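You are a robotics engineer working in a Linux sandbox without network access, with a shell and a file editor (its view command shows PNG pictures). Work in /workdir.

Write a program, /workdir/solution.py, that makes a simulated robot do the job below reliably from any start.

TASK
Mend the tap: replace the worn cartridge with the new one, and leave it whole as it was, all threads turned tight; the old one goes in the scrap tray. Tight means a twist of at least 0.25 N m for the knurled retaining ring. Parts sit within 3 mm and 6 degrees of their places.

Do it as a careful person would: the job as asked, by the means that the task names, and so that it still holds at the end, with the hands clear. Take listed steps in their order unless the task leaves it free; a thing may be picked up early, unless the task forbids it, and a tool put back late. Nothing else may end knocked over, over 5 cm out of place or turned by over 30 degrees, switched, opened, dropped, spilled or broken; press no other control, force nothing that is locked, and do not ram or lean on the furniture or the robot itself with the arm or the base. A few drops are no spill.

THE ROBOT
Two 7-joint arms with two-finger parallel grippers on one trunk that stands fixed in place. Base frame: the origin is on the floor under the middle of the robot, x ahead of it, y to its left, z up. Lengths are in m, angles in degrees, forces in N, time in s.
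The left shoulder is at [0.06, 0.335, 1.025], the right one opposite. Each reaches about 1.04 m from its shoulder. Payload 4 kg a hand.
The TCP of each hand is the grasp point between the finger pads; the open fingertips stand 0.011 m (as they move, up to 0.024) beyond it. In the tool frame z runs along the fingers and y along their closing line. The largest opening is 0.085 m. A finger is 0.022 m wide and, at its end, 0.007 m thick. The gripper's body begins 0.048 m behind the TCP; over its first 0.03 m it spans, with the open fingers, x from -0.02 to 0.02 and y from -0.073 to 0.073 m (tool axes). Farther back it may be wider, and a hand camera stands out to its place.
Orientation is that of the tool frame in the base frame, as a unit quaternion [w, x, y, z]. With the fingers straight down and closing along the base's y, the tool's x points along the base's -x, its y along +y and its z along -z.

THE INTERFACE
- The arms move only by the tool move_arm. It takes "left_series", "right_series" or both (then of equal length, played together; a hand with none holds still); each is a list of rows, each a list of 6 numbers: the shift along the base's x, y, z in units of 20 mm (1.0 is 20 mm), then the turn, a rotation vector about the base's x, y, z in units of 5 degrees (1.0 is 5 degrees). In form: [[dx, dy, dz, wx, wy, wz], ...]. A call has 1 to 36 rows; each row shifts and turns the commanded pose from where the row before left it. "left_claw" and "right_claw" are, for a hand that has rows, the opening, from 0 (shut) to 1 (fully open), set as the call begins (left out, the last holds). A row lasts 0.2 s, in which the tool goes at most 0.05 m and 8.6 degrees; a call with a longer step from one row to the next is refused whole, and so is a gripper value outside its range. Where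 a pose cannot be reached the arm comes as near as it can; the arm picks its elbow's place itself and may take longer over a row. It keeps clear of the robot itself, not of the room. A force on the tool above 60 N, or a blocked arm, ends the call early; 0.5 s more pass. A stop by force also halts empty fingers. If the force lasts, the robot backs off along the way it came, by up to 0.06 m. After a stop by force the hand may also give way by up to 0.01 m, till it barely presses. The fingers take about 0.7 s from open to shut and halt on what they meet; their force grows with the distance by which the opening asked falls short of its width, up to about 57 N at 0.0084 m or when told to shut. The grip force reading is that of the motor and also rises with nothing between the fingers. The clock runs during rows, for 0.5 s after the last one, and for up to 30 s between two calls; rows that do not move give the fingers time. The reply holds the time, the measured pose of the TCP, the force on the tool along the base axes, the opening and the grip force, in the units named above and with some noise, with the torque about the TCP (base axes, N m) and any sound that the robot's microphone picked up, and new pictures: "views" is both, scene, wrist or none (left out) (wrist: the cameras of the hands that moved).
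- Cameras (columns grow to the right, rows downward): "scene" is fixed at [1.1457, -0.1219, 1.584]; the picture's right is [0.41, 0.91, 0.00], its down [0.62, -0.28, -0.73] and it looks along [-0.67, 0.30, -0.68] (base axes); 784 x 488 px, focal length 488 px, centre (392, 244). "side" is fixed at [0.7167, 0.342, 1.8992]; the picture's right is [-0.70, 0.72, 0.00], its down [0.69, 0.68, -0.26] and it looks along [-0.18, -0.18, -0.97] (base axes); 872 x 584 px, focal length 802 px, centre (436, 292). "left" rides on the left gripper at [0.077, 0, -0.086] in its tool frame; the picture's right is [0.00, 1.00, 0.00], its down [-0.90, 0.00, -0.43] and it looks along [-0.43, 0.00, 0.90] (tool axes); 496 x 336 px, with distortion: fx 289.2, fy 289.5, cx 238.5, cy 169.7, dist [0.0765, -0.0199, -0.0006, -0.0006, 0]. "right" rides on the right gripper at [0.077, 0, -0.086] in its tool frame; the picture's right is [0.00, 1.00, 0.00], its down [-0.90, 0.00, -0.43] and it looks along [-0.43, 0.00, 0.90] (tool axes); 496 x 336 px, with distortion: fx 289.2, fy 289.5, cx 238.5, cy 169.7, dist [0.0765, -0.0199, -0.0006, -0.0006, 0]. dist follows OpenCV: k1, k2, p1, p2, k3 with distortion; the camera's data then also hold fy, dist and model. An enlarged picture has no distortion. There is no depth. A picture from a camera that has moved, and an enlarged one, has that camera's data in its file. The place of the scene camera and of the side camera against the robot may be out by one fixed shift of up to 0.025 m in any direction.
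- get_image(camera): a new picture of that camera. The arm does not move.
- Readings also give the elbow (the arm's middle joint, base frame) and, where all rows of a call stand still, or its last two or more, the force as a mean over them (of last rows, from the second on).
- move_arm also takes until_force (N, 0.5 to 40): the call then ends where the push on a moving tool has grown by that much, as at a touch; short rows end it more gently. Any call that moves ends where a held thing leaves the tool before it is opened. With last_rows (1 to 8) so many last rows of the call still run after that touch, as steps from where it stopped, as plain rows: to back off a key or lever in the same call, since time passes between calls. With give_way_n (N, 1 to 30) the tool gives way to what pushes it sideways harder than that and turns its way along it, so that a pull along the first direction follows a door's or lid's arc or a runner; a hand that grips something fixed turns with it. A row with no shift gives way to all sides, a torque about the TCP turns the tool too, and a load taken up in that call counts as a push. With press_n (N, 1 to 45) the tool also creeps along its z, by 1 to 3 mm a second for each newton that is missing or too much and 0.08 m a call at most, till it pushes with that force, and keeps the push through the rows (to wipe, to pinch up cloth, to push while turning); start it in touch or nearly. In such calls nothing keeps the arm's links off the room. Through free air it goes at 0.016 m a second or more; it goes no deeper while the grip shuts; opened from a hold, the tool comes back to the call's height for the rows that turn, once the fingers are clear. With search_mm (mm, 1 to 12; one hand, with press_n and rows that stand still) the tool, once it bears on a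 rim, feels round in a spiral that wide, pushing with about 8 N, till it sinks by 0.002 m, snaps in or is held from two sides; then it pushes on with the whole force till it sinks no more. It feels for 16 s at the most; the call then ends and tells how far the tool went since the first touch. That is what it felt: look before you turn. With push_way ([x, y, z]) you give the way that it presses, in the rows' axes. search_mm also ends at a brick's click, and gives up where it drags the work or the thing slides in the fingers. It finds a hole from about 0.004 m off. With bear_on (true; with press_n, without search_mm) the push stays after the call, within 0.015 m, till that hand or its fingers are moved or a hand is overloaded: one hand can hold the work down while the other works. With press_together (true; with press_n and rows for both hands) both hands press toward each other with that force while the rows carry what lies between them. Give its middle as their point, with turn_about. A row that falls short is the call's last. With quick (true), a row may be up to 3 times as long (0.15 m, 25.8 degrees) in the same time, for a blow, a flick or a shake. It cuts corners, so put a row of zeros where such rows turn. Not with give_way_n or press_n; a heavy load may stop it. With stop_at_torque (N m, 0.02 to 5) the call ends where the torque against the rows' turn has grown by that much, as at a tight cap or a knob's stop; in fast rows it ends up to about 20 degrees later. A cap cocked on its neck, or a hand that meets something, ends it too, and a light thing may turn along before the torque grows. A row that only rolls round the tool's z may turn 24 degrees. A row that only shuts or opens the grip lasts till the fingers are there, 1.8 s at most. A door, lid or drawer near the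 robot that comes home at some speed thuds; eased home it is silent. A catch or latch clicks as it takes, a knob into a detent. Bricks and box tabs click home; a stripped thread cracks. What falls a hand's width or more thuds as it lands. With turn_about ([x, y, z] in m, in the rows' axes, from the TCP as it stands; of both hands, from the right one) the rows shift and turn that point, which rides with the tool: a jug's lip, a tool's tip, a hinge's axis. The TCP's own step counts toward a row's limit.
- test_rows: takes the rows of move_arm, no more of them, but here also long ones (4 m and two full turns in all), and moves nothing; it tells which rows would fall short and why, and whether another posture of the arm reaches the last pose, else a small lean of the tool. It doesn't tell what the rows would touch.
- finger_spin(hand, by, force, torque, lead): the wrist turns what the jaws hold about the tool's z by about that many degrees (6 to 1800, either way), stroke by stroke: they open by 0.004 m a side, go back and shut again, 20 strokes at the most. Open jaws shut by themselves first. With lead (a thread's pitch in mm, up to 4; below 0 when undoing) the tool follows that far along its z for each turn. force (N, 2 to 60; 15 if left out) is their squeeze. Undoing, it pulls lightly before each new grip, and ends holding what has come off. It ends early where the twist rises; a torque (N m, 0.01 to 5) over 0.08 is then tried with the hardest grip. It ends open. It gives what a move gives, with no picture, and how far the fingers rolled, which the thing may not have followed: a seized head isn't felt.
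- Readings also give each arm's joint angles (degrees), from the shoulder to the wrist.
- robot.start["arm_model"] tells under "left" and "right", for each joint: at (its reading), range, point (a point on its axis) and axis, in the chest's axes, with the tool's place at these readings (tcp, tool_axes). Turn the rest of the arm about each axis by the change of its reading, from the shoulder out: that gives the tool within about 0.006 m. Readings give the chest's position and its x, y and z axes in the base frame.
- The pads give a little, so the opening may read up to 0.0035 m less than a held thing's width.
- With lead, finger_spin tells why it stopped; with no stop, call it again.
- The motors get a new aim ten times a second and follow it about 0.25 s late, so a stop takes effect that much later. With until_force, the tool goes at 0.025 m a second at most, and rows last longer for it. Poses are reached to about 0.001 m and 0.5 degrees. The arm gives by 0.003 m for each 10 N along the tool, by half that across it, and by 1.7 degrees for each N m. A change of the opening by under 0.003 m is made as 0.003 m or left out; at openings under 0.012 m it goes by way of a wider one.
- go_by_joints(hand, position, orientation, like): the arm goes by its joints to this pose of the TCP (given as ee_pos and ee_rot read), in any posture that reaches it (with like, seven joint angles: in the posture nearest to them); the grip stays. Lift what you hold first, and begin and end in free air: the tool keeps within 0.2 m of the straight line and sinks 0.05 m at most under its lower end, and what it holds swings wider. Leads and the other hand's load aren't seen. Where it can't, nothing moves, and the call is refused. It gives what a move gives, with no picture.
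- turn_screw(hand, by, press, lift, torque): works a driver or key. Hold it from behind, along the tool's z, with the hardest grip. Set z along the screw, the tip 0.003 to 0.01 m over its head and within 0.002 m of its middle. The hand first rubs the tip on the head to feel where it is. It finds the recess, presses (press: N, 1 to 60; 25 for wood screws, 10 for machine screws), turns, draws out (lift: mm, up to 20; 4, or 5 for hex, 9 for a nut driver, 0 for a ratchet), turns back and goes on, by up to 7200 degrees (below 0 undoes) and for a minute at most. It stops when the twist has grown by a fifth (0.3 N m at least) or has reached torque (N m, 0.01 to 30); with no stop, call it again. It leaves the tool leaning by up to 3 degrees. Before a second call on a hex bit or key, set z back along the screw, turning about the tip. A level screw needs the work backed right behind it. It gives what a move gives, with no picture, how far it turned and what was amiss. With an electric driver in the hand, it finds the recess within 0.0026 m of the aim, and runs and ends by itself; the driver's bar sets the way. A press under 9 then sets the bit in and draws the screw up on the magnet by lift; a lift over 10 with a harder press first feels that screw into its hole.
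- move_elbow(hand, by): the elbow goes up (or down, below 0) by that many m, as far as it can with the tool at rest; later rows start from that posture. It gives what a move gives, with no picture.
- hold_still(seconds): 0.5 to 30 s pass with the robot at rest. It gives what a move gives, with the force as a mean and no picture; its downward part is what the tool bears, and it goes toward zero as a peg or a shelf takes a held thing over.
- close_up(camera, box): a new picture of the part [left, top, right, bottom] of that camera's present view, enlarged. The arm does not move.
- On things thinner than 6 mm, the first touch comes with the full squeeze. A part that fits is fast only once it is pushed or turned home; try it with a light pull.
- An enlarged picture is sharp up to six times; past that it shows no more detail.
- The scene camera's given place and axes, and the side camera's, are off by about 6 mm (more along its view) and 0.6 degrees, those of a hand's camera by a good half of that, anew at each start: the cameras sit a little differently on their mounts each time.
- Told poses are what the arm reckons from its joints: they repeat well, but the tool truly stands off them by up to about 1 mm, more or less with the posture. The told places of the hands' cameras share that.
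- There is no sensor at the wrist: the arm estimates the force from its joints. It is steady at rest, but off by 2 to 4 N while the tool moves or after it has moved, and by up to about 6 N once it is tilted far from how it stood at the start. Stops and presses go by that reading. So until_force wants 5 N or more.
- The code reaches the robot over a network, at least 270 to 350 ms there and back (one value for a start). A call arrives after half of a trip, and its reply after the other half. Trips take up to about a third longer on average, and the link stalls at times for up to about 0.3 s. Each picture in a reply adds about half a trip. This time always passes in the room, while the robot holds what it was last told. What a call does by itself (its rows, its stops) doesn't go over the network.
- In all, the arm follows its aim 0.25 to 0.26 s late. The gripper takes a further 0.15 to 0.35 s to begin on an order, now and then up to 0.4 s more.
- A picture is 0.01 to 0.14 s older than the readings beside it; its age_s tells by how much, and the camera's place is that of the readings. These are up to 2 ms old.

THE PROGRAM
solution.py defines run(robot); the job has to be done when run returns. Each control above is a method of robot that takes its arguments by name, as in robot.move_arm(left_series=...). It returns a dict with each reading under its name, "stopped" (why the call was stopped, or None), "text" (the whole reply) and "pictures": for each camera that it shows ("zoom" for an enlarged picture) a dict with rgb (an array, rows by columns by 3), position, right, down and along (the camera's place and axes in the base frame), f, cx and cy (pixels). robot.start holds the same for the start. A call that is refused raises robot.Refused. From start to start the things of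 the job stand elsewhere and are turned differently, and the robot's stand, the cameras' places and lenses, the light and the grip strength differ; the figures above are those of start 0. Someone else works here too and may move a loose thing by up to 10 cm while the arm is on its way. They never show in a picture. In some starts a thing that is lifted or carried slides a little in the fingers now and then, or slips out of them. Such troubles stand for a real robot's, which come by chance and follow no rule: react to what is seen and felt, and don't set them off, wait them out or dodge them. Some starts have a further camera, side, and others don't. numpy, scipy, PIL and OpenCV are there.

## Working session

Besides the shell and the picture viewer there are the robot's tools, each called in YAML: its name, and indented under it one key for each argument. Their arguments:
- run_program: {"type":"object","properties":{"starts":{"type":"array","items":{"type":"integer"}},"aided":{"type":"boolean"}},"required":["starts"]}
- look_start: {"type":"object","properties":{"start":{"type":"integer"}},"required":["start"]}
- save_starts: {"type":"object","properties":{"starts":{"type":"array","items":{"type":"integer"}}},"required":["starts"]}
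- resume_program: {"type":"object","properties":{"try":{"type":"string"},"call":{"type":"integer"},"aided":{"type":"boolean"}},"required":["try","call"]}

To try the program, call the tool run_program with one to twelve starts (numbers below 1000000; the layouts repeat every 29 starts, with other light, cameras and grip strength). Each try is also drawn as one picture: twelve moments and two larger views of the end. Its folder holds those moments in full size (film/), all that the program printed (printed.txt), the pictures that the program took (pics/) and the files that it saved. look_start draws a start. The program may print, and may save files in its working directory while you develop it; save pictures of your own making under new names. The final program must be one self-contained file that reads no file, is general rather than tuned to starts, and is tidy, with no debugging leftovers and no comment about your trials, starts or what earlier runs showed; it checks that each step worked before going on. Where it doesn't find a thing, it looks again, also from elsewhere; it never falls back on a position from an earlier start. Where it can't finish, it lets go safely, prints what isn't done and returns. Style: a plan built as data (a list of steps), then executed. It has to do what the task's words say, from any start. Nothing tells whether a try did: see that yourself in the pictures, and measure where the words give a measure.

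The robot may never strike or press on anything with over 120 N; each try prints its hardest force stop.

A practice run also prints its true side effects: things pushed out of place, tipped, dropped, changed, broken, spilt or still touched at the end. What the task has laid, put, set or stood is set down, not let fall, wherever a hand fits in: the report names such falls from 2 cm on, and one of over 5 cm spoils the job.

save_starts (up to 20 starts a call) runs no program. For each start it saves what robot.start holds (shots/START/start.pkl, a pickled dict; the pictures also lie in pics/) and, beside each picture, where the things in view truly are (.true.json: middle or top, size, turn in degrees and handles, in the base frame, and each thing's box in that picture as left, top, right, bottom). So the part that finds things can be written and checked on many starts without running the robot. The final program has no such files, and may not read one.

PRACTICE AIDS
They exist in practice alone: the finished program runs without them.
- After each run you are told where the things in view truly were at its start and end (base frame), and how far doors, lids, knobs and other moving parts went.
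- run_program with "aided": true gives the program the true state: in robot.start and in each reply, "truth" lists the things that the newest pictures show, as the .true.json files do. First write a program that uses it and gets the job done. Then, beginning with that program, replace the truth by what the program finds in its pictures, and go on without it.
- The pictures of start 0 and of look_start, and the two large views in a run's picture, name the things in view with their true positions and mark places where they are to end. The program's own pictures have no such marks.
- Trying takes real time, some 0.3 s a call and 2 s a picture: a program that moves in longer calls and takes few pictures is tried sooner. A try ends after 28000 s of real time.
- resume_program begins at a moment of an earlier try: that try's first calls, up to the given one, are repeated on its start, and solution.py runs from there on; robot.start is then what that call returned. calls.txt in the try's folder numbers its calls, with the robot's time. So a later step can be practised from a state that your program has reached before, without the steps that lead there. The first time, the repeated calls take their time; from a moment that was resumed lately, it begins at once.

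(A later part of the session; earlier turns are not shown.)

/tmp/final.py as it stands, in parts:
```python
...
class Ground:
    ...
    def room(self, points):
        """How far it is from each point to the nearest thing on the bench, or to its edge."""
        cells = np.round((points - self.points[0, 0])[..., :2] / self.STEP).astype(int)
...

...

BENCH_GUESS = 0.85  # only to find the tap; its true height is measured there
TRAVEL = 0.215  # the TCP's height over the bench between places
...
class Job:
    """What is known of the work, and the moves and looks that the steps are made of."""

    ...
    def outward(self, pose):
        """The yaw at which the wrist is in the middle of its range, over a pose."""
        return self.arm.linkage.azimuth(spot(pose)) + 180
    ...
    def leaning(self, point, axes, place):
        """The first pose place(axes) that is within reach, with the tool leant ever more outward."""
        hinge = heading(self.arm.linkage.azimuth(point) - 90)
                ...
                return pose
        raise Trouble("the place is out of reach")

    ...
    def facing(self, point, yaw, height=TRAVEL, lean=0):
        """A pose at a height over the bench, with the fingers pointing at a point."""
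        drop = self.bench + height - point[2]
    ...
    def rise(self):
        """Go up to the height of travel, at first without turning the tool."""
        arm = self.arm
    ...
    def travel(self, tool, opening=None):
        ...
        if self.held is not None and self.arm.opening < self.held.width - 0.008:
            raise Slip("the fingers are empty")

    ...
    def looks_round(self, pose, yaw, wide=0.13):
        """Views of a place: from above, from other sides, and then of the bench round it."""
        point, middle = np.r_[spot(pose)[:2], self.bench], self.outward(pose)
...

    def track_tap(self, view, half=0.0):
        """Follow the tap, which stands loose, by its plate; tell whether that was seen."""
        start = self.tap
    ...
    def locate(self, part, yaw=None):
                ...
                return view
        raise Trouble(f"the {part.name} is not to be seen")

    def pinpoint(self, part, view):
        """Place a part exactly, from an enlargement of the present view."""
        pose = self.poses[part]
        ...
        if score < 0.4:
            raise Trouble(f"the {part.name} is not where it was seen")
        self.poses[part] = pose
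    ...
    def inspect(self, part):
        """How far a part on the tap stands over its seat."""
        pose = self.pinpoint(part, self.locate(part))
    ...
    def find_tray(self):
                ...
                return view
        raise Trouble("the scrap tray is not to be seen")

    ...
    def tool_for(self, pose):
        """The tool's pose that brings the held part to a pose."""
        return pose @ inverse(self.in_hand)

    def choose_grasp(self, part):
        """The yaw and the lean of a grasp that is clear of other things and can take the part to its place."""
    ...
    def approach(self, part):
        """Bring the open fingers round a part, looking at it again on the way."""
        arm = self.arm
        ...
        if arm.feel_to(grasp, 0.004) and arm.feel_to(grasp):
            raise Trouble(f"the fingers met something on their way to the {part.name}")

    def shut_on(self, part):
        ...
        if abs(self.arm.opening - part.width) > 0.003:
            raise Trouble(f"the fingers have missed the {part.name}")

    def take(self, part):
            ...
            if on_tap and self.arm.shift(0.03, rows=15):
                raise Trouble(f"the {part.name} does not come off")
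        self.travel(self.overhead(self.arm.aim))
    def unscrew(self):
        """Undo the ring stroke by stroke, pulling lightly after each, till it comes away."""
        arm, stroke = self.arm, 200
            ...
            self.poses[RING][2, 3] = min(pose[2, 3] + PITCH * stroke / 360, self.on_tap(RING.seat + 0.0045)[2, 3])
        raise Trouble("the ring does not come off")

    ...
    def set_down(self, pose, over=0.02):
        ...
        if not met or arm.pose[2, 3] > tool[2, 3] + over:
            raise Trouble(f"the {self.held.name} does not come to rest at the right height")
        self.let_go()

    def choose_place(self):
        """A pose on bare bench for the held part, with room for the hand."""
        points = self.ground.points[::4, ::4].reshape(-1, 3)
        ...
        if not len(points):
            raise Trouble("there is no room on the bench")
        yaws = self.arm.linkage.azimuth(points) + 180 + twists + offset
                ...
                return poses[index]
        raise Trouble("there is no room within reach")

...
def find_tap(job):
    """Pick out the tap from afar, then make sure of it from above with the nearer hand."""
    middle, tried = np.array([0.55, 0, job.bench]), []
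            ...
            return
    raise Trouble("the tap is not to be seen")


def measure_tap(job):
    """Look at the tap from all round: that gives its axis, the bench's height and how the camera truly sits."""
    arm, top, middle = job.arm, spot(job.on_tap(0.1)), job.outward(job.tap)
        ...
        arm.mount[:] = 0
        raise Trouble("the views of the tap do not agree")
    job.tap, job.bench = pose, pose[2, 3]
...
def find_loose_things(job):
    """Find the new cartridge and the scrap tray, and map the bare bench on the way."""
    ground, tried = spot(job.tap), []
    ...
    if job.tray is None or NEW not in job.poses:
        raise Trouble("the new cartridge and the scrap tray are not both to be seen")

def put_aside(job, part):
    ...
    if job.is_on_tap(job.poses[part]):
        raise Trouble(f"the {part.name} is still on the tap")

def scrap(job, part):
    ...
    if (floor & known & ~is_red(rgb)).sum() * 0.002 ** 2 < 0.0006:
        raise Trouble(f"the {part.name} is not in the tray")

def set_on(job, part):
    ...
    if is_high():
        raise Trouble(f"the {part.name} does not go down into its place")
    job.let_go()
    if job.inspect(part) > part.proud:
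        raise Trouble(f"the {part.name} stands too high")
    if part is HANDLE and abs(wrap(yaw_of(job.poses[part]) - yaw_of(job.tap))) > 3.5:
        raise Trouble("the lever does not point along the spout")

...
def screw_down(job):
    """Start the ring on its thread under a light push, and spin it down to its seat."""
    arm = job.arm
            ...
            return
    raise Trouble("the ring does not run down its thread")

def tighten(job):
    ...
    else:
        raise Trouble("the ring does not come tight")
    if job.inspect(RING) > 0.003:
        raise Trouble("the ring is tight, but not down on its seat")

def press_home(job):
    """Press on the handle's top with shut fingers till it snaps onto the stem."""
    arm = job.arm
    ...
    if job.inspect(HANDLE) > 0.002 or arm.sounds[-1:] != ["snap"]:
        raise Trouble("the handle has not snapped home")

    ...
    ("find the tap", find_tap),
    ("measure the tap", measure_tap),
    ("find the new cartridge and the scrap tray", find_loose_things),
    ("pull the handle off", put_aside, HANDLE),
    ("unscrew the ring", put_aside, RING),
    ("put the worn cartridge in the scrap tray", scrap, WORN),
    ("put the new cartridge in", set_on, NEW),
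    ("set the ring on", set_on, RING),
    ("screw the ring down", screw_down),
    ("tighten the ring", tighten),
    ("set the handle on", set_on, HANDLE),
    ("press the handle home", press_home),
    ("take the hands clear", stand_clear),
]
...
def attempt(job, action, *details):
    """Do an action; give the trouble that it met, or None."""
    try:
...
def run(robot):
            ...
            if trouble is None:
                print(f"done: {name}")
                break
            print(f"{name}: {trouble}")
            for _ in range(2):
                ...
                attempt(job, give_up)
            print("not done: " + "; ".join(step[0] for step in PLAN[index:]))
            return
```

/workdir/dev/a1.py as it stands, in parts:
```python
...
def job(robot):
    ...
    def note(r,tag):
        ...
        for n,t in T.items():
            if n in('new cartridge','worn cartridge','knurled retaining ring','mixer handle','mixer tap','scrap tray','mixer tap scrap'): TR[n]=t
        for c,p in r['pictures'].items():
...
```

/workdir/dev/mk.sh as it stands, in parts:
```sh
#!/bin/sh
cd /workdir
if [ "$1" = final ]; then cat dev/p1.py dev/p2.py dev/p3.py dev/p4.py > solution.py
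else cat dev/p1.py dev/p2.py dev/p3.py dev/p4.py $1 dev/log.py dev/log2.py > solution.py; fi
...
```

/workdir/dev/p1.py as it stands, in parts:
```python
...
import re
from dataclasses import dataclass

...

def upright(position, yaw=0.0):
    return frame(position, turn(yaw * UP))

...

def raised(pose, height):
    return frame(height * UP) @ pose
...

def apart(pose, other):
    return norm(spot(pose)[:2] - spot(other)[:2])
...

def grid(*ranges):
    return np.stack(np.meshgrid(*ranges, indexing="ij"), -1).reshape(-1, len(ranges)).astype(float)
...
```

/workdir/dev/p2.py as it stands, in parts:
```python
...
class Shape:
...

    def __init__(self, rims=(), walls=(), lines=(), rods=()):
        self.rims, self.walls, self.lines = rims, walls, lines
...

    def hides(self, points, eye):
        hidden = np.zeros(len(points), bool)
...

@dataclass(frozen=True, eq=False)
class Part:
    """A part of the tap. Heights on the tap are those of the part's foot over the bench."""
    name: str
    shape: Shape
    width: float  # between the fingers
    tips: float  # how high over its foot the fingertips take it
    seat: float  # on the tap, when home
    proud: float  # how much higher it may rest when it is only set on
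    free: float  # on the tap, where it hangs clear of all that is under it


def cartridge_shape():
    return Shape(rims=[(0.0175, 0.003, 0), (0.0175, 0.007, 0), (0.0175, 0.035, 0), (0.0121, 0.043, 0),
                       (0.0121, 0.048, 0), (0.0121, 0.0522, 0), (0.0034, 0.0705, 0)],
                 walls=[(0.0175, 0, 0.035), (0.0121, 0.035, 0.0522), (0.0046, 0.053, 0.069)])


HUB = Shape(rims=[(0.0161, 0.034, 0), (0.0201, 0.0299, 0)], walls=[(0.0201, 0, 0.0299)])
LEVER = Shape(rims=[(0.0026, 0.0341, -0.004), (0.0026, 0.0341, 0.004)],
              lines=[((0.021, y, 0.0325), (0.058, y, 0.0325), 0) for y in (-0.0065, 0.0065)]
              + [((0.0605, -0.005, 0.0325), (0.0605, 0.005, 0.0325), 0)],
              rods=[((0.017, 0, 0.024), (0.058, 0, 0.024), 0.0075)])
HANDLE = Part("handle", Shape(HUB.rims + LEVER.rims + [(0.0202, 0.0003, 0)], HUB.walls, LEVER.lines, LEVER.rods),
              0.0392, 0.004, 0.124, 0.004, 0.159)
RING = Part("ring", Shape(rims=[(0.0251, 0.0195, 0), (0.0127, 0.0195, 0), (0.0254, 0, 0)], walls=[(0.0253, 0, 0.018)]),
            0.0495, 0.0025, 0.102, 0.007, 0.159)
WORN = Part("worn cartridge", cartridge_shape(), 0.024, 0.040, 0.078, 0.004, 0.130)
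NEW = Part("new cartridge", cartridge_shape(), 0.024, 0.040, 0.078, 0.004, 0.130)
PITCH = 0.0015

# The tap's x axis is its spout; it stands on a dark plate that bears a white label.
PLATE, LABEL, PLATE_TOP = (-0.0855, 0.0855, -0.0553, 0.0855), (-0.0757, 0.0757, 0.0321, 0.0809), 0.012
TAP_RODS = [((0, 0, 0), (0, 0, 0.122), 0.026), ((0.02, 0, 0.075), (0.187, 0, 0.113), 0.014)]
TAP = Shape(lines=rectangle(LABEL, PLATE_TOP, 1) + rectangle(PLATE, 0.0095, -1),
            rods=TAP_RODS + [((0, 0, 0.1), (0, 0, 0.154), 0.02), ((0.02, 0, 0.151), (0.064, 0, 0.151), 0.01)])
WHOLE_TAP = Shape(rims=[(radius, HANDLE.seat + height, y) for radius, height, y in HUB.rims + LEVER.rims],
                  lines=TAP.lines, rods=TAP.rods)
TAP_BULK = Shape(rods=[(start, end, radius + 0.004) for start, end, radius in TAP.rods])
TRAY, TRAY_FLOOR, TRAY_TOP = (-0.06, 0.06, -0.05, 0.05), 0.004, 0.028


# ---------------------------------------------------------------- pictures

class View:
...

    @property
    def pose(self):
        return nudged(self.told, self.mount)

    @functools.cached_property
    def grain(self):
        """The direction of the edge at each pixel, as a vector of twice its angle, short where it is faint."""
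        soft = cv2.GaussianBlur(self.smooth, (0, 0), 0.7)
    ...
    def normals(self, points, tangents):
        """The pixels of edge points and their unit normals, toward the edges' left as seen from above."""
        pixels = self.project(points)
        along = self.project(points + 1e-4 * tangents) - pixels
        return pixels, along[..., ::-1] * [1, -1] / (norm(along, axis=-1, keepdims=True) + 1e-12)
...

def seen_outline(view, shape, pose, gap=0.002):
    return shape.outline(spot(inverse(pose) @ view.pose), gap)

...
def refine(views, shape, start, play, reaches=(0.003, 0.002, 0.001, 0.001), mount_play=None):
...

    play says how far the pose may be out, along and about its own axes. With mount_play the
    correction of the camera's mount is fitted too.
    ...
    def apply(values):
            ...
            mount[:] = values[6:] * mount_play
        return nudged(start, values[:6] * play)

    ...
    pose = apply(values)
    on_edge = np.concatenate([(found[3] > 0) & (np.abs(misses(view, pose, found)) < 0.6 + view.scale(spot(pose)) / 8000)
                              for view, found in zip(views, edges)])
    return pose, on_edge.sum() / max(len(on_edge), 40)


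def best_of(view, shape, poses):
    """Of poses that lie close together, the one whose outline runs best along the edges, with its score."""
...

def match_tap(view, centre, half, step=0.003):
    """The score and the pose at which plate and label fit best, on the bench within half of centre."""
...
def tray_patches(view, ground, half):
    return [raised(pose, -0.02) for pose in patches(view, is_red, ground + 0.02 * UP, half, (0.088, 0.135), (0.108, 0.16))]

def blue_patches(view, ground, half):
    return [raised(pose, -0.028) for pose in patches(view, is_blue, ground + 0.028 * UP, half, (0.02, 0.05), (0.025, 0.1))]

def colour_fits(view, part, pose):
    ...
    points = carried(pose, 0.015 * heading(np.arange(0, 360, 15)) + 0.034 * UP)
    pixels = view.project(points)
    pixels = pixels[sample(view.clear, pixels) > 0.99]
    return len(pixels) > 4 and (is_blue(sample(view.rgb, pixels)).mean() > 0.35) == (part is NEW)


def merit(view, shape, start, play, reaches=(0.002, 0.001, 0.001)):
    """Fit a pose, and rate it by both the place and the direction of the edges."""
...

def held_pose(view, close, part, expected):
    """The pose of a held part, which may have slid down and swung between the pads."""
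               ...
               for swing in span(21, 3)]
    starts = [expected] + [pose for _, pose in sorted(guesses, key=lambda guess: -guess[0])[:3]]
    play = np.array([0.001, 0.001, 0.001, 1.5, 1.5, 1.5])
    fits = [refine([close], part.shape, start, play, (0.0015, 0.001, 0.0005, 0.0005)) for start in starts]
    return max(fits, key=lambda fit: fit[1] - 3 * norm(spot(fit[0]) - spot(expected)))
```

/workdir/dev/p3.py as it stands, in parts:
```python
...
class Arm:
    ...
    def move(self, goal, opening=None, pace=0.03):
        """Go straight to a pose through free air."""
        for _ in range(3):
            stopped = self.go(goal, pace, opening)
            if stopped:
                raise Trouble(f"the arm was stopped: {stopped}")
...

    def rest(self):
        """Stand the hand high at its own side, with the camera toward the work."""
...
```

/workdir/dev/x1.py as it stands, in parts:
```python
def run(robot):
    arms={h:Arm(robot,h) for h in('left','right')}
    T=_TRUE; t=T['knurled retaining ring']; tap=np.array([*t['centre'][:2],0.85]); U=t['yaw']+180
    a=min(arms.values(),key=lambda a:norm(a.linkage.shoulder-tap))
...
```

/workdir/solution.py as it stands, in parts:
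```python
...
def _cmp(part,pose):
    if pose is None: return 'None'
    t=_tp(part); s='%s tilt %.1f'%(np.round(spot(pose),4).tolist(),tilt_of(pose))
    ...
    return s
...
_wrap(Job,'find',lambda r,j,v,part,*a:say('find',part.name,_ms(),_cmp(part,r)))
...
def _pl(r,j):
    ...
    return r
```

View /tmp/v/m.png

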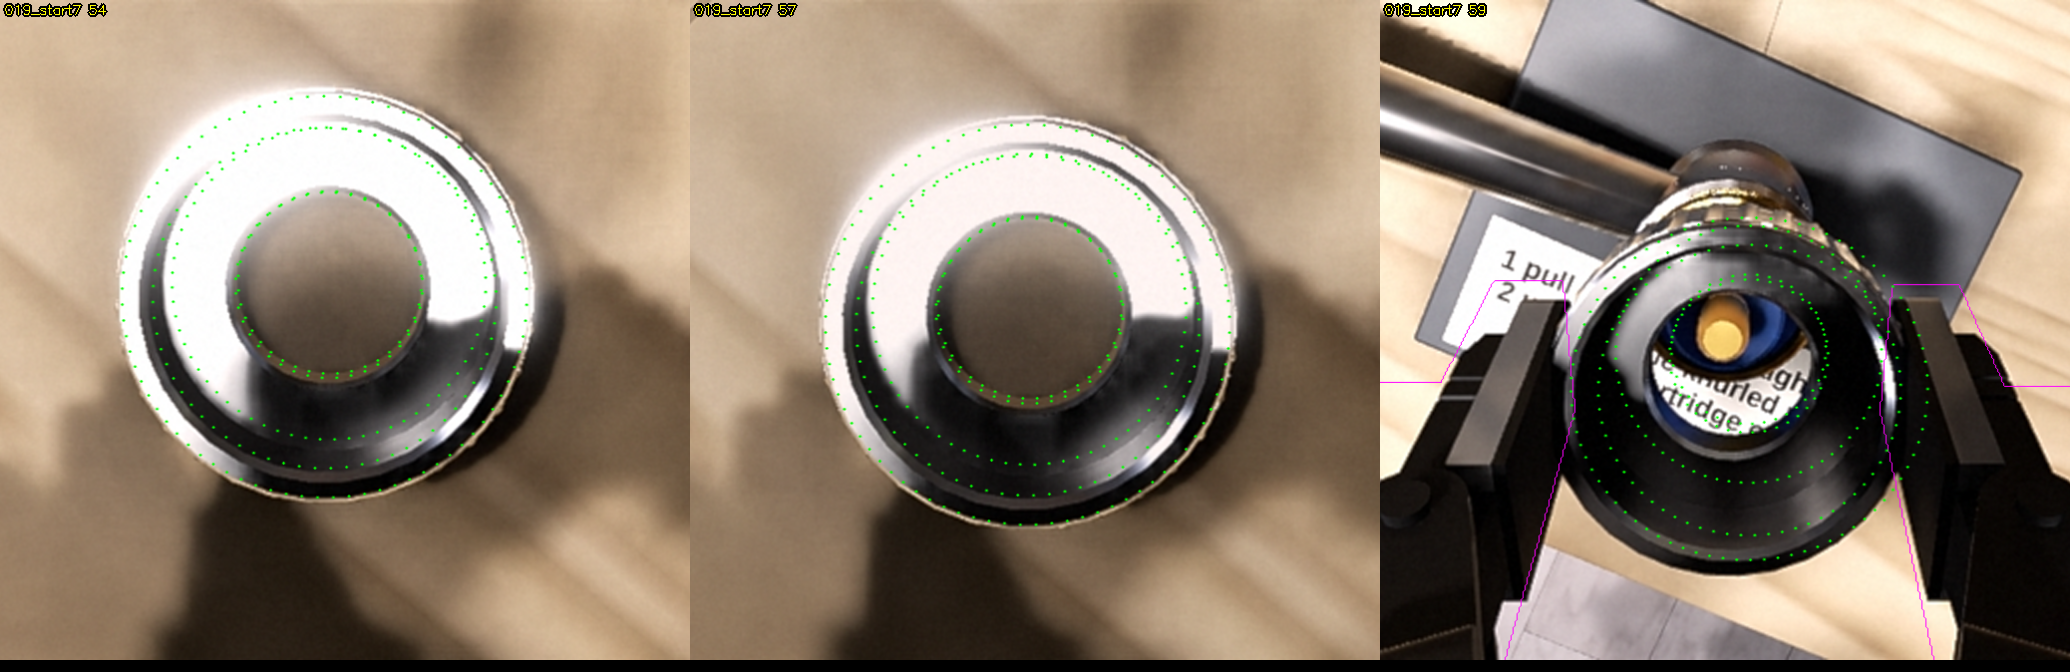

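```bash
cd /workdir; mkdir -p dev/old; cp dev/p[1-4].py dev/old/; python - <<'E'
import re
# ---------------- p1
s=open('dev/p1.py').read()
s=s.replace('''def raised(pose, height):''','''def shifted(pose, change):
    """The pose, shifted and turned along the base's axes by six numbers."""
    return frame(spot(pose) + change[..., :3], turn(change[..., 3:]) @ pose[:3, :3])


def raised(pose, height):''')
s=s.replace('''def apart(pose, other):''','''def is_standing(pose):
    return tilt_of(pose) < 45


def apart(pose, other):''')
s=s.replace('''def upright(position, yaw=0.0):
    return frame(position, turn(yaw * UP))''','''def upright(position, yaw=0.0):
    return frame(position, turn(np.multiply.outer(yaw, UP)))''')
s=s.replace('''def grid(*ranges):''','''def point_of(pose, height):
    """The point at a height on a pose's own axis."""
    return spot(pose) + height * pose[:3, 2]


def grid(*ranges):''')
open('dev/p1.py','w').write(s)

# ---------------- p2
s=open('dev/p2.py').read()
a=s.index('    def __init__(self, rims=()'); b=s.index('    def hides(')
s=s[:a]+'''    GAP = 0.002

    def __init__(self, rims=(), walls=(), lines=(), rods=()):
        self.rims, self.walls, self.lines = list(rims), list(walls), list(lines)
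        self.rods = list(rods) + [(low * UP, high * UP, radius) for radius, low, high in walls]
        rows = [np.zeros((0, 7))] + [self.line(*line) for line in lines]
        for radius, height, y in rims:
            angles = np.linspace(0, 360, max(12, int(6.3 * radius / self.GAP)), endpoint=False)
            rows.append(np.c_[radius * heading(angles) + [0, y, height], heading(angles + 90), 0 * angles])
        self.edges = np.concatenate(rows)
        self.points = self.edges[:, :3]

    def line(self, start, end, sign):
        along = np.subtract(end, start)
        count = max(2, int(norm(along) / self.GAP))
        points = start + np.outer(np.arange(0.5, count) / count, along)
        return np.c_[points, np.tile([*along / norm(along), sign], (count, 1))]

    def outline(self, eye):
        """Points, tangents and signs of the edges that are in sight from eye."""
        rows = [self.edges]
        for radius, low, high in self.walls:
            if norm(eye[:2]) > 2 * radius:
                aside = np.degrees(np.arccos(radius / norm(eye[:2])))
                for foot in radius * heading(bearing(eye) + aside), radius * heading(bearing(eye) - aside):
                    rows.append(self.line(foot + low * UP, foot + high * UP, 0))
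        rows = np.concatenate(rows)
        rows = rows[~self.hides(rows[:, :3], eye)]
        return rows[:, :3], rows[:, 3:6], rows[:, 6]

'''+s[b:]
a=s.index('@dataclass'); b=s.index('PITCH =')
s=s[:a]+'''@dataclass(frozen=True, eq=False)
class Part:
    """A part of the tap. Heights on the tap are those of the part's foot over the bench."""
    name: str
    shape: Shape
    width: float  # between the fingers
    tips: float  # how high over its foot the fingertips take it when it stands
    seat: float  # on the tap, when home
    proud: float  # how much higher it may rest when it is only set on
    free: float  # on the tap, where it hangs clear of all that is under it
    falls: tuple  # roll and pitch of each way in which it can lie when it has fallen over
    waist: float  # where along its axis the pads take it then
    floor: float  # and how far the fingertips stay over what it lies on

    @functools.cached_property
    def sunk(self):
        """Its shape on the tap, whose body hides what is down in the bore."""
        body = (-self.seat * UP, (BORE_TOP - self.seat) * UP, 0.021)
        return Shape(self.shape.rims, self.shape.walls, self.shape.lines, self.shape.rods + [body])

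    def middle(self, pose):
        return carried(pose, self.shape.points).mean(-2)

    def lowest(self, pose):
        return min(pose[2, 3], carried(pose, self.shape.points)[:, 2].min())

    def resting(self, axes):
        """The pose with these axes in which it rests on the origin."""
        pose = frame(axes=axes)
        return frame(-np.r_[self.middle(pose)[:2], self.lowest(pose)], axes)


HUB_RIMS = [(0.0161, 0.034, 0), (0.0201, 0.0299, 0), (0.0026, 0.0341, -0.004), (0.0026, 0.0341, 0.004)]
LEVER_EDGES = [((0.021, side * y, z), (0.059, side * y, z), 0) for side in (-1, 1)
               for y, z in ((0.0058, 0.032), (0.0075, 0.029), (0.0058, 0.024))]
LEVER_EDGES += [((0.061, -0.005, z), (0.061, 0.005, z), 0) for z in (0.024, 0.032)]
HANDLE = Part("handle", Shape(HUB_RIMS + [(0.0202, 0, 0)], [(0.0201, 0, 0.0299)], LEVER_EDGES,
                              [((0.017, y, 0.028), (0.06, y, 0.028), 0.004) for y in (-0.0035, 0.0035)]),
              width=0.0392, tips=0.004, seat=0.124, proud=0.004, free=0.159,
              falls=((90, 11), (-90, 11), (180, 0)), waist=0.008, floor=0.014)
RING = Part("ring", Shape([(0.0251, 0.0195, 0), (0.0127, 0.0195, 0), (0.0254, 0, 0), (0.0228, 0, 0)],
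                          [(0.0253, 0, 0.018)]),
            width=0.0495, tips=0.0025, seat=0.102, proud=0.007, free=0.159,
            falls=((90, 0), (180, 0)), waist=0.013, floor=0.0025)
WORN = Part("worn cartridge", Shape([(0.0175, z, 0) for z in (0.003, 0.007, 0.035)]
                                    + [(0.0121, z, 0) for z in (0.043, 0.048, 0.0522)] + [(0.0034, 0.0705, 0)],
                                    [(0.0175, 0, 0.035), (0.0121, 0.035, 0.0522), (0.0046, 0.053, 0.069)]),
            width=0.024, tips=0.040, seat=0.078, proud=0.004, free=0.130,
            falls=((90, 0),), waist=0.049, floor=0.0025)
NEW = replace(WORN, name="new cartridge")
'''+s[b:]
s=s.replace('PITCH = 0.0015\n','PITCH, BORE_TOP = 0.0015, 0.112\n')
s=s.replace('in HUB.rims + LEVER.rims],','in HUB_RIMS],')
s=s.replace('''TAP_BULK = Shape(rods=[(start, end, radius + 0.004) for start, end, radius in TAP.rods])
TRAY, TRAY_FLOOR, TRAY_TOP = (-0.06, 0.06, -0.05, 0.05), 0.004, 0.028''','''TRAY, TRAY_FLOOR = (-0.06, 0.06, -0.05, 0.05), 0.004''')
s=s.replace('''def seen_outline(view, shape, pose, gap=0.002):
    return shape.outline(spot(inverse(pose) @ view.pose), gap)''','''def seen_outline(view, shape, pose):
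    return shape.outline(spot(inverse(pose) @ view.pose))''')
s=s.replace("play says how far the pose may be out, along and about its own axes.","play says how far the pose may be out, along and about the base's axes.")
s=s.replace("return nudged(start, values[:6] * play)","return shifted(start, values[:6] * play)")
s=s.replace('''    @property
    def pose(self):
        return nudged(self.told, self.mount)
''','''    @property
    def pose(self):
        return nudged(self.told, self.mount)

    def shows(self, points):
        return sample(self.clear, self.project(np.atleast_2d(points))) > 0.99
''')
a=s.index('def best_of('); b=s.index('def match_tap(')
s=s[:a]+'''def agreement(view, pixels, normals):
    """How well outlines, given by their pixels and normals, run along the edges in the picture: -1 to 1."""
    x, y = np.moveaxis(normals, -1, 0)
    along = (sample(view.grain, pixels) * np.stack([x * x - y * y, 2 * x * y], -1)).sum((-2, -1))
    return along / np.maximum(sample(view.clear, pixels).sum(-1), 0.8 * pixels.shape[-2])


def best_of(view, shape, poses):
    """Of poses that lie close together, the one whose outline runs best along the edges, with its score."""
    points, tangents, _ = seen_outline(view, shape, poses[len(poses) // 2])
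    scores = agreement(view, *view.normals(carried(poses, points), tangents @ np.swapaxes(poses[:, :3, :3], 1, 2)))
    return scores.max(), poses[scores.argmax()]


def slide(view, shape, pose, half, step=0.002):
    """Slide a pose, level, by up to half to where its outline fits best, and give it with its score."""
    points, tangents, _ = seen_outline(view, shape, pose)
    points, shifts = carried(pose, points[::2]), grid(span(half, step), span(half, step), [0])
    pixels, normals = view.normals(points, tangents[::2] @ pose[:3, :3].T)
    moves = view.project(points.mean(0) + shifts) - view.project(points.mean(0))
    scores = agreement(view, pixels.astype(np.float32) + moves[:, None].astype(np.float32), normals.astype(np.float32))
    return scores.max(), frame(shifts[scores.argmax()]) @ pose


def merit(views, shape, start, play, reaches=(0.002, 0.001, 0.001)):
    """Fit a pose, and rate it by both the place and the direction of the edges."""
    pose, share = refine(views, shape, start, np.array(play), reaches)
    return (share + np.mean([best_of(view, shape, pose[None])[0] for view in views])) / 2, pose


def ranked(fits, count):
    """The poses of the best fits."""
    return [pose for _, pose in sorted(fits, key=lambda fit: -fit[0])[:count]]


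'''+s[b:]
a=s.index('def merit(view, shape, start'); b=s.index('def held_pose(')
s=s[:a]+'''def guesses_at(view, part, centres):
    """The likeliest poses of a part that rests in any of its ways near one of centres."""
    for roll, pitch in ((0, 0), *part.falls):
        pose = part.resting(turn([0, pitch, 0]) @ turn([roll, 0, 0]))
        yaws = range(0, 360, 8) if part is HANDLE or roll == 90 else [0]
        fits = [max((slide(view, part.shape, upright(centre, yaw) @ pose, 0.026) for yaw in yaws),
                    key=lambda fit: fit[0]) for centre in centres]
        yield from ranked(fits, 2)


def guesses_over(view, part, seat):
    """The likeliest poses of a part that is caught on the tap, higher than its seat or askew."""
    poses = shifted(seat, grid([0], [0], np.arange(0, 0.04, 0.004), span(20, 10), span(20, 10), [0]))
    for pose in ranked([slide(view, part.sunk, pose, 0.008, 0.001) for pose in poses], 3):
        yield best_of(view, part.sunk, pose @ upright(0 * UP, span(180, 3)))[1] if part is HANDLE else pose


'''+s[b:]
s=s.replace("    starts = [expected] + [pose for _, pose in sorted(guesses, key=lambda guess: -guess[0])[:3]]\n","")
s=s.replace("for start in starts]","\n            for start in [expected] + ranked(guesses, 3)]").replace("0.0005)) \n","0.0005))\n")
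s=s.replace('''    pixels = view.project(points)
    pixels = pixels[sample(view.clear, pixels) > 0.99]
''','''    pixels = view.project(points[view.shows(points)])
''')
s=s.replace('''    return len(pixels) > 4 and (is_blue(sample(view.rgb, pixels)).mean() > 0.35) == (part is NEW)''','''    return len(pixels) > 4 and (is_blue(sample(view.rgb, pixels)).mean() > 0.35) == (part is NEW)''')
s=s.replace('''        pixels = self.project(points)
        return points, sample(self.rgb, pixels), sample(self.clear, pixels) > 0.99''','''        return points, sample(self.rgb, self.project(points)), self.shows(points)''')
s=s.replace('''    on_edge = np.concatenate([(found[3] > 0) & (np.abs(misses(view, pose, found)) < 0.6 + view.scale(spot(pose)) / 8000)
                              for view, found in zip(views, edges)])''','''    on_edge = np.concatenate([
        (found[3] > 0) & (np.abs(misses(view, pose, found)) < 0.6 + view.scale(spot(pose)) / 8000)
        for view, found in zip(views, edges)])''')
s=s.replace('''    return [raised(pose, -0.02) for pose in patches(view, is_red, ground + 0.02 * UP, half, (0.088, 0.135), (0.108, 0.16))]''','''    found = patches(view, is_red, ground + 0.02 * UP, half, (0.088, 0.135), (0.108, 0.16))
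    return [raised(pose, -0.02) for pose in found]''')
s=s.replace('''    return [raised(pose, -0.028) for pose in patches(view, is_blue, ground + 0.028 * UP, half, (0.02, 0.05), (0.025, 0.1))]''','''    found = patches(view, is_blue, ground + 0.028 * UP, half, (0.02, 0.05), (0.025, 0.1))
    return [raised(pose, -0.028) for pose in found]''')
open('dev/p2.py','w').write(s)
s=open('dev/p1.py').read().replace('from dataclasses import dataclass','from dataclasses import dataclass, replace'); open('dev/p1.py','w').write(s)

# ---------------- p3
s=open('dev/p3.py').read()
s=s.replace('''        """Go straight to a pose through free air."""
''','''        """Go straight to a pose through free air."""
        if np.allclose(goal, self.aim, atol=1e-4) and (opening is None or abs(opening - self.opening) < 0.002):
            return
''')
s=s.replace('''    def rest(self):''','''    def lift_elbow(self):
        """Bring the elbow back up if long turns of the wrist have swung it aside."""
        if abs(self.reading("joint angles")[2]) > 45:
            self.note(self.robot.move_elbow(hand=self.name, by=0.2))

    def rest(self):''')
open('dev/p3.py','w').write(s)
E
cat > dev/p4.py <<'E'


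# ---------------------------------------------------------------- room on the bench

class Ground:
    """A map of where the bench is bare wood, round the tap. Each view has a vote on what it shows."""
    HALF, STEP = 0.42, 0.002

    def __init__(self, tap, views):
        self.centre = spot(tap)
        maps = [view.from_above(self.centre, self.HALF, self.STEP) for view in views]
        self.points = maps[0][0]
        local = carried(inverse(tap), self.points)
        self.under_tap = inside(local, widened(PLATE, 0.006)) | inside(local, (0, 0.19, -0.014, 0.014))
        self.border = inside(local, widened(PLATE, 0.035)) & ~inside(local, widened(PLATE, 0.012))
        samples = np.concatenate([rgb[known & self.border & (rgb.max(2) < 250)] for _, rgb, known in maps])
        self.wood = np.median(self.yellowness(samples))
        self.votes = self.distance = np.zeros(self.border.shape)

    @staticmethod
    def yellowness(rgb):
        return np.log((rgb[..., 1] + 10) / (rgb[..., 2] + 10))

    def add(self, view, rods):
        """Count a view in, but for what lies behind the rods."""
        _, rgb, known = view.from_above(self.centre, self.HALF, self.STEP)
        known[known] = ~Shape(rods=rods).hides(self.points[known], spot(view.pose))
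        known = cv2.erode(known.astype(np.uint8), np.ones((9, 9))) > 0
        rgb = cv2.GaussianBlur(cv2.morphologyEx(rgb, cv2.MORPH_CLOSE, np.ones((3, 3))), (0, 0), 0.8)
        yellow, glare = self.yellowness(rgb) - self.wood, rgb[..., 1] > 235
        sharp = norm(np.gradient(np.log(rgb[..., 2] + 10)), axis=0) > 0.11
        thing = sharp | (yellow > 0.22) | (yellow < -0.09) & ~glare
        thing = cv2.morphologyEx(thing.astype(np.uint8), cv2.MORPH_CLOSE, np.ones((7, 7)))
        self.votes = np.clip(self.votes + known * np.where(thing, -1.1, np.where(glare, 0.3, 1.0)), -2, 2)
        taken = cv2.morphologyEx(((self.votes <= 0) | self.under_tap).astype(np.uint8), cv2.MORPH_OPEN, np.ones((3, 3)))
        labels = cv2.connectedComponents(1 - taken)[1]
        bare = (np.isin(labels, labels[self.border]) & (taken == 0)).astype(np.uint8)
        self.distance = cv2.distanceTransform(np.pad(bare, 1), cv2.DIST_L2, 5)[1:-1, 1:-1] * self.STEP

    def room(self, points):
        """How far it is from each point to the nearest thing on the bench, or to its edge."""
        cells = np.round((points - self.points[0, 0])[..., :2] / self.STEP).astype(int)
        return self.distance[tuple(np.moveaxis(np.clip(cells, 0, len(self.distance) - 1), -1, 0))]

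    def bend(self, start, end):
        """The point by way of which a path from start to end is short and keeps over bare bench."""
        bends = (start + end) / 2 + grid(span(0.12, 0.02), span(0.12, 0.02), [0])
        shares = np.linspace(0, 1, 16)[:, None, None]
        costs = [norm(bends - tip, axis=1) * (1 + 60 * lack(self.room(tip + shares * (bends - tip)), 0.06).mean(0))
                 for tip in (start, end)]
        return bends[sum(costs).argmin()]


def lack(value, wanted):
    return np.maximum(wanted - value, 0)


def hand_balls(opening):
    """Middles and radii of balls that wrap the fingers, knuckles, body, camera and wrist, in tool axes."""
    half = [(0, opening / 2 + 0.005, 0.010, 0.012), (0, opening / 2 + 0.014, -0.018, 0.018), (0, 0.055, -0.055, 0.022),
            (0.08, 0.02, -0.095, 0.028)]
    balls = [(x, side * y, z, radius) for x, y, z, radius in half for side in (-1, 1)]
    balls = np.array(balls + [(0, 0, -0.09, 0.045), (0, 0, -0.15, 0.048), (0, 0, -0.21, 0.048)])
    return balls[:, :3], balls[:, 3]


def distance_to_rod(points, start, end):
    share = np.clip((points - start) @ (end - start) / norm(end - start) ** 2, 0, 1)
    return norm(points - start - share[..., None] * (end - start), axis=-1)


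def grasp_pose(part, pose, yaw, lean):
    """The tool's pose that takes a part with the ends of the pads."""
    axes, angle = leant(yaw, lean), np.radians(abs(lean))
    corner = 0.007 * np.cos(angle) + 0.011 * np.sin(angle)  # how far the fingertips reach under the grip
    if is_standing(pose):
        pad = point_of(pose, part.tips + corner)
    else:
        pad = point_of(pose, part.waist)
        pad[2] = max(pad[2], part.lowest(pose) + part.floor + corner)
    return frame(pad - (fingertips(part.width) - 0.007) * axes[:, 2], axes)


def setting_lean(in_hand):
    """The hand's lean that sets a part down as nearly upright as it can, and the quarter turns then left."""
    lean = np.degrees(np.arctan2(in_hand[0, 2], -in_hand[2, 2]))
    return next((wrap(lean + 90 * left), abs(left)) for left in (0, 1, -1, 2) if -40 < wrap(lean + 90 * left) < 58)


def backed_off(tool, distance):
    return tool @ frame(-distance * UP)


# ---------------------------------------------------------------- the job

BENCH_GUESS = 0.85  # only to find the tap; its true height is measured there
TRAVEL = 0.215  # the TCP's height over the bench between places
CLUTTER = 0.055  # how high the other things on the bench are taken to be
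PLAY = 0.022  # how much wider than a part the fingers open
MOUNT_PLAY = np.array([0.003, 0.003, 0.003, 0.35, 0.35, 0.35])
GIVE = 1.7  # degrees that the arm gives for each N m
TIGHT = 0.4  # N m; well over the 0.25 that is asked for


class Job:
    """What is known of the work, and the moves and looks that the steps are made of."""

    def __init__(self, robot):
        self.robot = robot
        self.arms = [Arm(robot, name) for name in ("left", "right")]
        self.arm = self.tap = self.tray = self.ground = None
        self.bench = BENCH_GUESS
        self.poses = {}  # where each part rests; for the held one, where it was taken from
        self.held = self.in_hand = None
        self.blocked = []  # grasps that have just failed

    def on_tap(self, height, yaw=None):
        return upright(point_of(self.tap, height), yaw_of(self.tap) if yaw is None else yaw)

    def is_on_tap(self, pose):
        return apart(pose, self.tap) < 0.02 and pose[2, 3] > self.bench + 0.06

    def is_seated(self, part, pose):
        return apart(pose, self.tap) < 0.003 and tilt_of(pose) < 6 and abs(self.over_seat(part, pose)) < 0.01

    def over_seat(self, part, pose):
        return pose[2, 3] - point_of(self.tap, part.seat)[2]

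    def shape_of(self, part, pose):
        return part.sunk if self.is_on_tap(pose) else part.shape

    def rods(self, but=None):
        """The room that the tap and its parts take up, wherever they are."""
        things = [(self.tap, TAP_RODS)]
        things += [(self.arm.pose @ self.in_hand if part is self.held else pose, part.shape.rods)
                   for part, pose in self.poses.items() if part is not but]
        return [(*carried(pose, [start, end]), radius) for pose, rods in things for start, end, radius in rods]

    # ---- getting about

    def outward(self, pose):
        """The yaw at which the wrist is in the middle of its range, over a pose."""
        return self.arm.linkage.azimuth(spot(pose)) + 180

    def reaches(self, *tools):
        """Whether the arm can take each of these poses, and rise from it."""
        linkage = self.arm.linkage
        return all(abs(linkage.twist(pose)) < 145 and linkage.posture(pose) is not None
                   for tool in tools for pose in (tool, raised(tool, 0.06)))

    def leaning(self, point, axes, place):
        """The first pose place(axes) that is within reach, with the tool leant ever more outward."""
        hinge = heading(self.arm.linkage.azimuth(point) - 90)
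        for lean in [*range(0, 52, 4), -8, -16, -24]:
            pose = place(turn(lean * hinge) @ axes)
            if self.arm.linkage.posture(pose) is not None:
                return pose
        raise Trouble("the place is out of reach")

    def overhead(self, tool):
        point = np.r_[spot(tool)[:2], self.bench + TRAVEL]
        return self.leaning(point, tool[:3, :3], lambda axes: frame(point, axes))

    def facing(self, point, yaw, height=TRAVEL, lean=0):
        """A pose at a height over the bench, with the fingers pointing at a point."""
        drop = self.bench + height - point[2]
        return self.leaning(point, leant(yaw, lean), lambda axes: frame(point + axes[:, 2] * drop / axes[2, 2], axes))

    def rise(self):
        """Go up to the height of travel, at first without turning the tool."""
        arm = self.arm
        short = self.bench + TRAVEL - arm.pose[2, 3]
        if short > 0.01:
            arm.move(raised(arm.aim, min(short, 0.055)), pace=0.012)
        if short > 0.065:
            arm.move(self.overhead(arm.aim))

    def travel(self, tool, opening=None):
        """Go to a pose with the hand empty."""
        self.rise()
        self.arm.lift_elbow()
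        self.arm.move(tool, opening)

    def carry(self, tool):
        """Bring the held part to over a pose of the tool, keeping over bare bench."""
        arm = self.arm
        self.rise()
        if apart(arm.aim, tool) > 0.12:
            bend = self.ground.bend(spot(arm.aim), spot(self.overhead(tool)))
            arm.move(self.overhead(frame(bend, arm.aim[:3, :3])), pace=0.02)
        arm.move(self.overhead(tool), pace=0.02)
        if arm.opening < self.held.width - 0.008:
            raise Slip("the fingers are empty")

    def crowding(self, tools, part):
        """How much the hand lacks of easy room on its way down to each of these poses."""
        middles, radii = hand_balls(part.width + PLAY)
        balls = carried(tools, middles)
        way = np.array([balls + lift * UP - back * tools[:, None, :3, 2]
                        for lift, back in ((0, 0), (0.04, 0), (0.08, 0), (0, 0.04), (0.04, 0.05), (0.08, 0.05))])
        gaps = np.min([distance_to_rod(way, start, end) - radius for start, end, radius in self.rods(part)], (0, 1))
        gaps = (gaps - radii).min(-1)
        room = np.maximum(self.ground.room(balls), balls[..., 2] - self.bench - CLUTTER) - radii
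        return (lack(gaps, 0.02) + 5 * lack(gaps, 0.004) + 100 * lack(gaps, -0.004)
                + 0.3 * lack(room, 0.012).sum(-1) + lack(room, 0).sum(-1))

    # ---- looking

    def look_at(self, point, yaw, height=TRAVEL, lean=0):
        tool = self.facing(point, yaw, height, lean)
        if self.held is None:
            self.travel(tool, FULL_OPENING)
        else:
            self.carry(tool)
        return self.arm.look()

    def looks_round(self, point, yaw=None, widths=(0.14, 0.28)):
        """Views of a place: from above, from other sides, and then of the bench round it."""
        point = np.r_[point[:2], self.bench]
        middle = self.outward(frame(point))
        yield self.look_at(point, middle if yaw is None else yaw)
        for twist in (-70, 70):
            yield self.look_at(point, middle + twist, TRAVEL + 0.03)
        for width, way in itertools.product(widths, range(0, 360, 90)):
            aside = point + width * heading(yaw_of(self.tap) + way)
            if 0.33 < norm((aside - self.arm.linkage.shoulder)[:2]) < 0.88:
                yield self.look_at(aside, self.outward(frame(aside)), TRAVEL + 0.06)

    def track_tap(self, view, half=0.0):
        """Follow the tap, which stands loose, by its plate; tell whether that was seen."""
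        start = self.tap
        if half:
            guess = match_tap(view, spot(self.tap), half)[1]
            start = frame(spot(guess), turn(wrap(yaw_of(guess) - yaw_of(start)) * UP) @ start[:3, :3])
        pose, share = refine([view], TAP, start, np.array([0.003, 0.003, 0, 0, 0, 2]), (0.005, 0.003, 0.001, 0.001))
        if share < 0.6:
            return not half and self.track_tap(view, 0.12)
        for part, place in self.poses.items():
            if self.is_on_tap(place):
                self.poses[part] = pose @ inverse(self.tap) @ place
        self.tap = pose
        return True

    def find(self, view, part, last, half=0.016):
        """Keep the pose of a part that rests about as last says; tell whether it does."""
        shape = self.shape_of(part, last)
        if self.is_seated(part, last):
            heights = part.seat + np.arange(-0.002, 0.01, 0.0005)
            start = best_of(view, shape, upright([point_of(self.tap, z) for z in heights], yaw_of(last)))[1]
            play = [0.0002, 0.0002, 0.001, 0, 0, 2]
        else:
            start, play = slide(view, shape, last, half, 0.001)[1], [0.001, 0.001, 0.0001, 0, 0, 2]
        if part is HANDLE or not is_standing(last):
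            turns = shifted(frame(part.middle(start)), grid([0], [0], [0], [0], [0], span(12, 1)))
            turns = turns @ frame(-part.middle(start)) @ start if tilt_of(last) > 45 else start @ upright(0 * UP, span(12, 1))
            start = best_of(view, shape, turns)[1]
        score, pose = merit([view], shape, start, play, (0.0015, 0.001, 0.0005))
        if score < 0.45 or not colour_fits(view, part, pose):
            return False
        self.poses[part] = pose
        return True

    def guesses(self, view, part):
        """Poses in which a view may show a part that has fallen or been moved."""
        blocks = grid(span(0.4, 0.05), span(0.4, 0.05), [0])
        on_plate = blocks[inside(blocks, widened(PLATE, 0.02))] + PLATE_TOP * UP
        centres = carried(self.tap, np.r_[blocks[~inside(blocks, widened(PLATE, -0.025))], on_plate])
        centres = centres[view.shows(centres) & (norm((centres - spot(view.tool))[:, :2], axis=1) < 0.2)]
        yield from guesses_at(view, part, centres)
        if view.shows(point_of(self.tap, part.seat + 0.02)):
            yield from guesses_over(view, part, self.on_tap(part.seat))

    def confirm(self, views, part, guess):
        """Fit a guess to all the views that show it, and give it with its score."""
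        middle, tap = part.middle(guess)[None], Shape(rods=self.rods(part)[:len(TAP_RODS)])
        views = [view for view in views if view.shows(middle)
                 and (self.is_on_tap(guess) or not tap.hides(middle, spot(view.pose)))]
        if len(views) < 2:
            return 0.0, guess
        score, pose = merit(views, self.shape_of(part, guess), guess, [0.002, 0.002, 0.001, 2, 2, 3],
                            (0.003, 0.002, 0.001, 0.001))
        return score * any(colour_fits(view, part, pose) for view in views), pose

    def locate(self, part, yaw=None):
        """Find a part again, where it was last or else anywhere round there, and give a view of it."""
        views, guesses = [], []
        for view in self.looks_round(part.middle(self.poses[part]), yaw):
            if apart(view.tool, self.tap) < 0.1:
                self.track_tap(view)
            if not views and self.find(view, part, self.poses[part]):
                return view
            views.append(view)
            guesses += self.guesses(view, part)
            if len(views) >= 3:
                score, pose = max((self.confirm(views, part, guess) for guess in guesses), key=lambda fit: fit[0])
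                if score > 0.48:
                    self.poses[part] = pose
                    for seen in views:
                        self.ground.add(seen, self.rods())
                    return self.look_at(np.r_[part.middle(pose)[:2], self.bench], self.outward(pose))
        raise Trouble(f"the {part.name} is not to be seen")

    def pinpoint(self, part, view):
        """Place a part exactly, from an enlargement of the present view."""
        close = self.arm.enlarge(view, part.middle(self.poses[part]), 0.055 if part is HANDLE else 0.04)
        if not self.find(close, part, self.poses[part], 0.005):
            raise Trouble(f"the {part.name} is not where it was seen")
        return self.poses[part]

    def inspect(self, part):
        """How far a part on the tap stands over its seat."""
        pose = self.pinpoint(part, self.locate(part))
        if not self.is_seated(part, pose):
            raise Trouble(f"the {part.name} does not sit on the tap")
        return self.over_seat(part, pose)

    def find_tray(self):
        for view in self.looks_round(spot(self.tray)):
            found = tray_patches(view, spot(self.tray), 0.26)
            if found:
                self.tray = found[0]
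                return view
        raise Trouble("the scrap tray is not to be seen")

    # ---- taking and letting go

    def tool_for(self, pose):
        """The tool's pose that brings the held part to a pose."""
        return pose @ inverse(self.in_hand)

    def grasps(self, part, pose):
        """Yaws and leans at which the fingers can take a part, each with a cost."""
        yaws = dict.fromkeys(self.outward(pose) + np.arange(-120, 121, 20), 0)
        if is_standing(pose):
            if part is HANDLE:  # on the flats of its hub, best with the lever under the camera
                yaws = {yaw_of(pose) + side * angle: cost for side in (-1, 1)
                        for angle, cost in ((168.75, 0), (146.25, 0.004), (11.25, 0.008), (33.75, 0.012))}
            return [(yaw, lean, cost + 0.0012 * abs(lean)) for yaw, cost in yaws.items() for lean in range(-30, 42, 6)]
        if part is HANDLE or tilt_of(pose) < 135:
            line = yaw_of(pose) if part is HANDLE else bearing(pose[:3, 2]) + 90
            yaws = line - 90, line + 90
        return [(yaw, lean, 0.0001 * abs(lean) + 0.05 * setting_lean(leant(yaw, lean).T @ pose[:3, :3])[1])
                for yaw in yaws for lean in range(-38, 57, 4)]

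    def choose_grasp(self, part, pose):
        """The yaw and the lean of a grasp that is clear of other things and brings the part on its way."""
        options = np.array(self.grasps(part, pose))
        tools = np.array([grasp_pose(part, pose, yaw, lean) for yaw, lean, _ in options])
        costs = options[:, 2] + 0.00005 * np.abs(wrap(options[:, 0] - self.outward(pose)))
        costs += sum(0.05 * (np.abs(tools - tool).max((1, 2)) < 0.3) for tool in self.blocked)
        if not self.is_on_tap(pose):
            costs += self.crowding(tools, part)
        goal = raised(self.tray, TRAY_FLOOR) if part is WORN else self.on_tap(part.seat)
        for index in np.argsort(costs)[:(costs < 0.6).sum()]:
            yaw, lean, _ = options[index]
            goal_yaw = yaw + yaw_of(goal) - yaw_of(pose) if part is HANDLE else self.outward(goal)
            if self.reaches(tools[index], *[grasp_pose(part, goal, goal_yaw, lean)] * bool(is_standing(pose))):
                return yaw, lean
        raise Trouble(f"the fingers cannot get at the {part.name}")

    def approach(self, part):
        """Bring the open fingers round a part, looking at it again on the way."""
        arm, last = self.arm, self.poses[part]
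        self.locate(part, self.choose_grasp(part, last)[0] if self.is_seated(part, last) else None)
        seen = self.poses[part]
        yaw, lean = self.choose_grasp(part, seen)
        hover = backed_off(grasp_pose(part, seen, yaw, lean), 0.06)
        self.travel(self.overhead(hover), part.width + PLAY)
        arm.move(hover)
        pose = self.pinpoint(part, arm.look())
        if part is HANDLE or not is_standing(pose):
            yaw += turn_between(seen[:3, :3], pose[:3, :3])[2]
        else:
            self.poses[part] = pose = pose @ upright(0 * UP, yaw - yaw_of(pose))
        grasp = grasp_pose(part, pose, yaw, lean)
        self.blocked.append(grasp)
        arm.move(backed_off(grasp, 0.04))
        if arm.feel_to(grasp, 0.004) and arm.feel_to(grasp) and norm(spot(arm.pose) - spot(grasp)) > 0.005:
            raise Trouble(f"the fingers met something on their way to the {part.name}")

    def shut_on(self, part):
        self.arm.grip(0)
        if abs(self.arm.opening - part.width) > 0.003:
            raise Trouble(f"the fingers have missed the {part.name}")
        self.blocked.clear()
        self.in_hand = inverse(self.arm.pose) @ self.poses[part]
        self.in_hand[1, 3] = 0

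    def pick_up(self, part):
        self.approach(part)
        if part is RING and self.is_seated(part, self.poses[part]):
            self.unscrew()
        else:
            self.shut_on(part)
        self.held = part
        if self.is_on_tap(self.poses[part]) and self.arm.shift(0.03, rows=15):
            raise Trouble(f"the {part.name} does not come off")
        self.rise()

    def take(self, part):
        """Have a part upright in the fingers. One that lies is first stood up, a quarter turn at a time."""
        for _ in range(6):
            if self.held is None:
                self.pick_up(part)
            if is_standing(self.poses[part]):
                return
            self.put_on_bench()
        raise Trouble(f"the {part.name} cannot be stood up")

    def unscrew(self):
        """Undo the ring stroke by stroke, pulling lightly after each, till it comes away."""
        arm, stroke = self.arm, 200
        for _ in range(12):
            pose = self.poses[RING] = upright(spot(self.poses[RING]), self.outward(self.tap) - stroke / 2)
            arm.move(grasp_pose(RING, pose, yaw_of(pose), 0), RING.width + 0.016)
            self.shut_on(RING)
            start = arm.pose[2, 3]
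            arm.shift(0.001)
            arm.shift(PITCH * stroke / 360, stroke, rows=12)
            arm.shift(0.002)
            if arm.pose[2, 3] - start > 0.0026:
                return
            arm.grip(RING.width + 0.016)
            pose[2, 3] += min(PITCH * stroke / 360, 0.0045 - self.over_seat(RING, pose))
        raise Trouble("the ring does not come off")

    def let_go(self, pose):
        """Open the fingers on a part that rests at a pose, and draw them away."""
        part, self.held, self.poses[self.held] = self.held, None, pose
        self.arm.grip(part.width + PLAY)
        self.arm.move(backed_off(self.arm.aim, 0.04), pace=0.012)
        self.rise()

    def set_down(self, pose, over=0.02):
        """Lower the held part till it rests at a pose, and let go of it."""
        arm, tool = self.arm, self.tool_for(pose)
        self.carry(tool)
        arm.move(raised(tool, 0.06))
        met = arm.feel_to(raised(tool, over), 0.005)
        for _ in range(2):
            if not met or arm.pose[2, 3] > tool[2, 3] + 0.003:
                met = arm.feel_to(raised(tool, -0.01))
        if not met or arm.pose[2, 3] > tool[2, 3] + over:
            raise Trouble(f"the {self.held.name} does not come to rest at the right height")
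        self.let_go(pose)

    def choose_place(self):
        """A pose on bare bench for the held part, with room for the hand."""
        part, linkage = self.held, self.arm.linkage
        points = self.ground.points[::8, ::8].reshape(-1, 3)
        reach = norm((points - linkage.shoulder)[:, :2], axis=1)
        fit = (self.ground.room(points) > 0.032) & (reach > 0.36) & (reach < 0.72)
        if not fit.any():
            raise Trouble("there is no room on the bench")
        index, twists = grid(np.flatnonzero(fit), np.arange(-120, 121, 30)).T.astype(int)
        points, reach = points[index], reach[index]
        lean, left = setting_lean(self.in_hand)
        poses = upright(points, linkage.azimuth(points) + 180 + twists) @ part.resting(leant(0, lean) @ self.in_hand[:3, :3])
        tools = self.tool_for(poses)
        room = self.ground.room(carried(poses, part.shape.points[::6])).min(1)
        others = [self.tray] + [pose for other, pose in self.poses.items() if other is not part]
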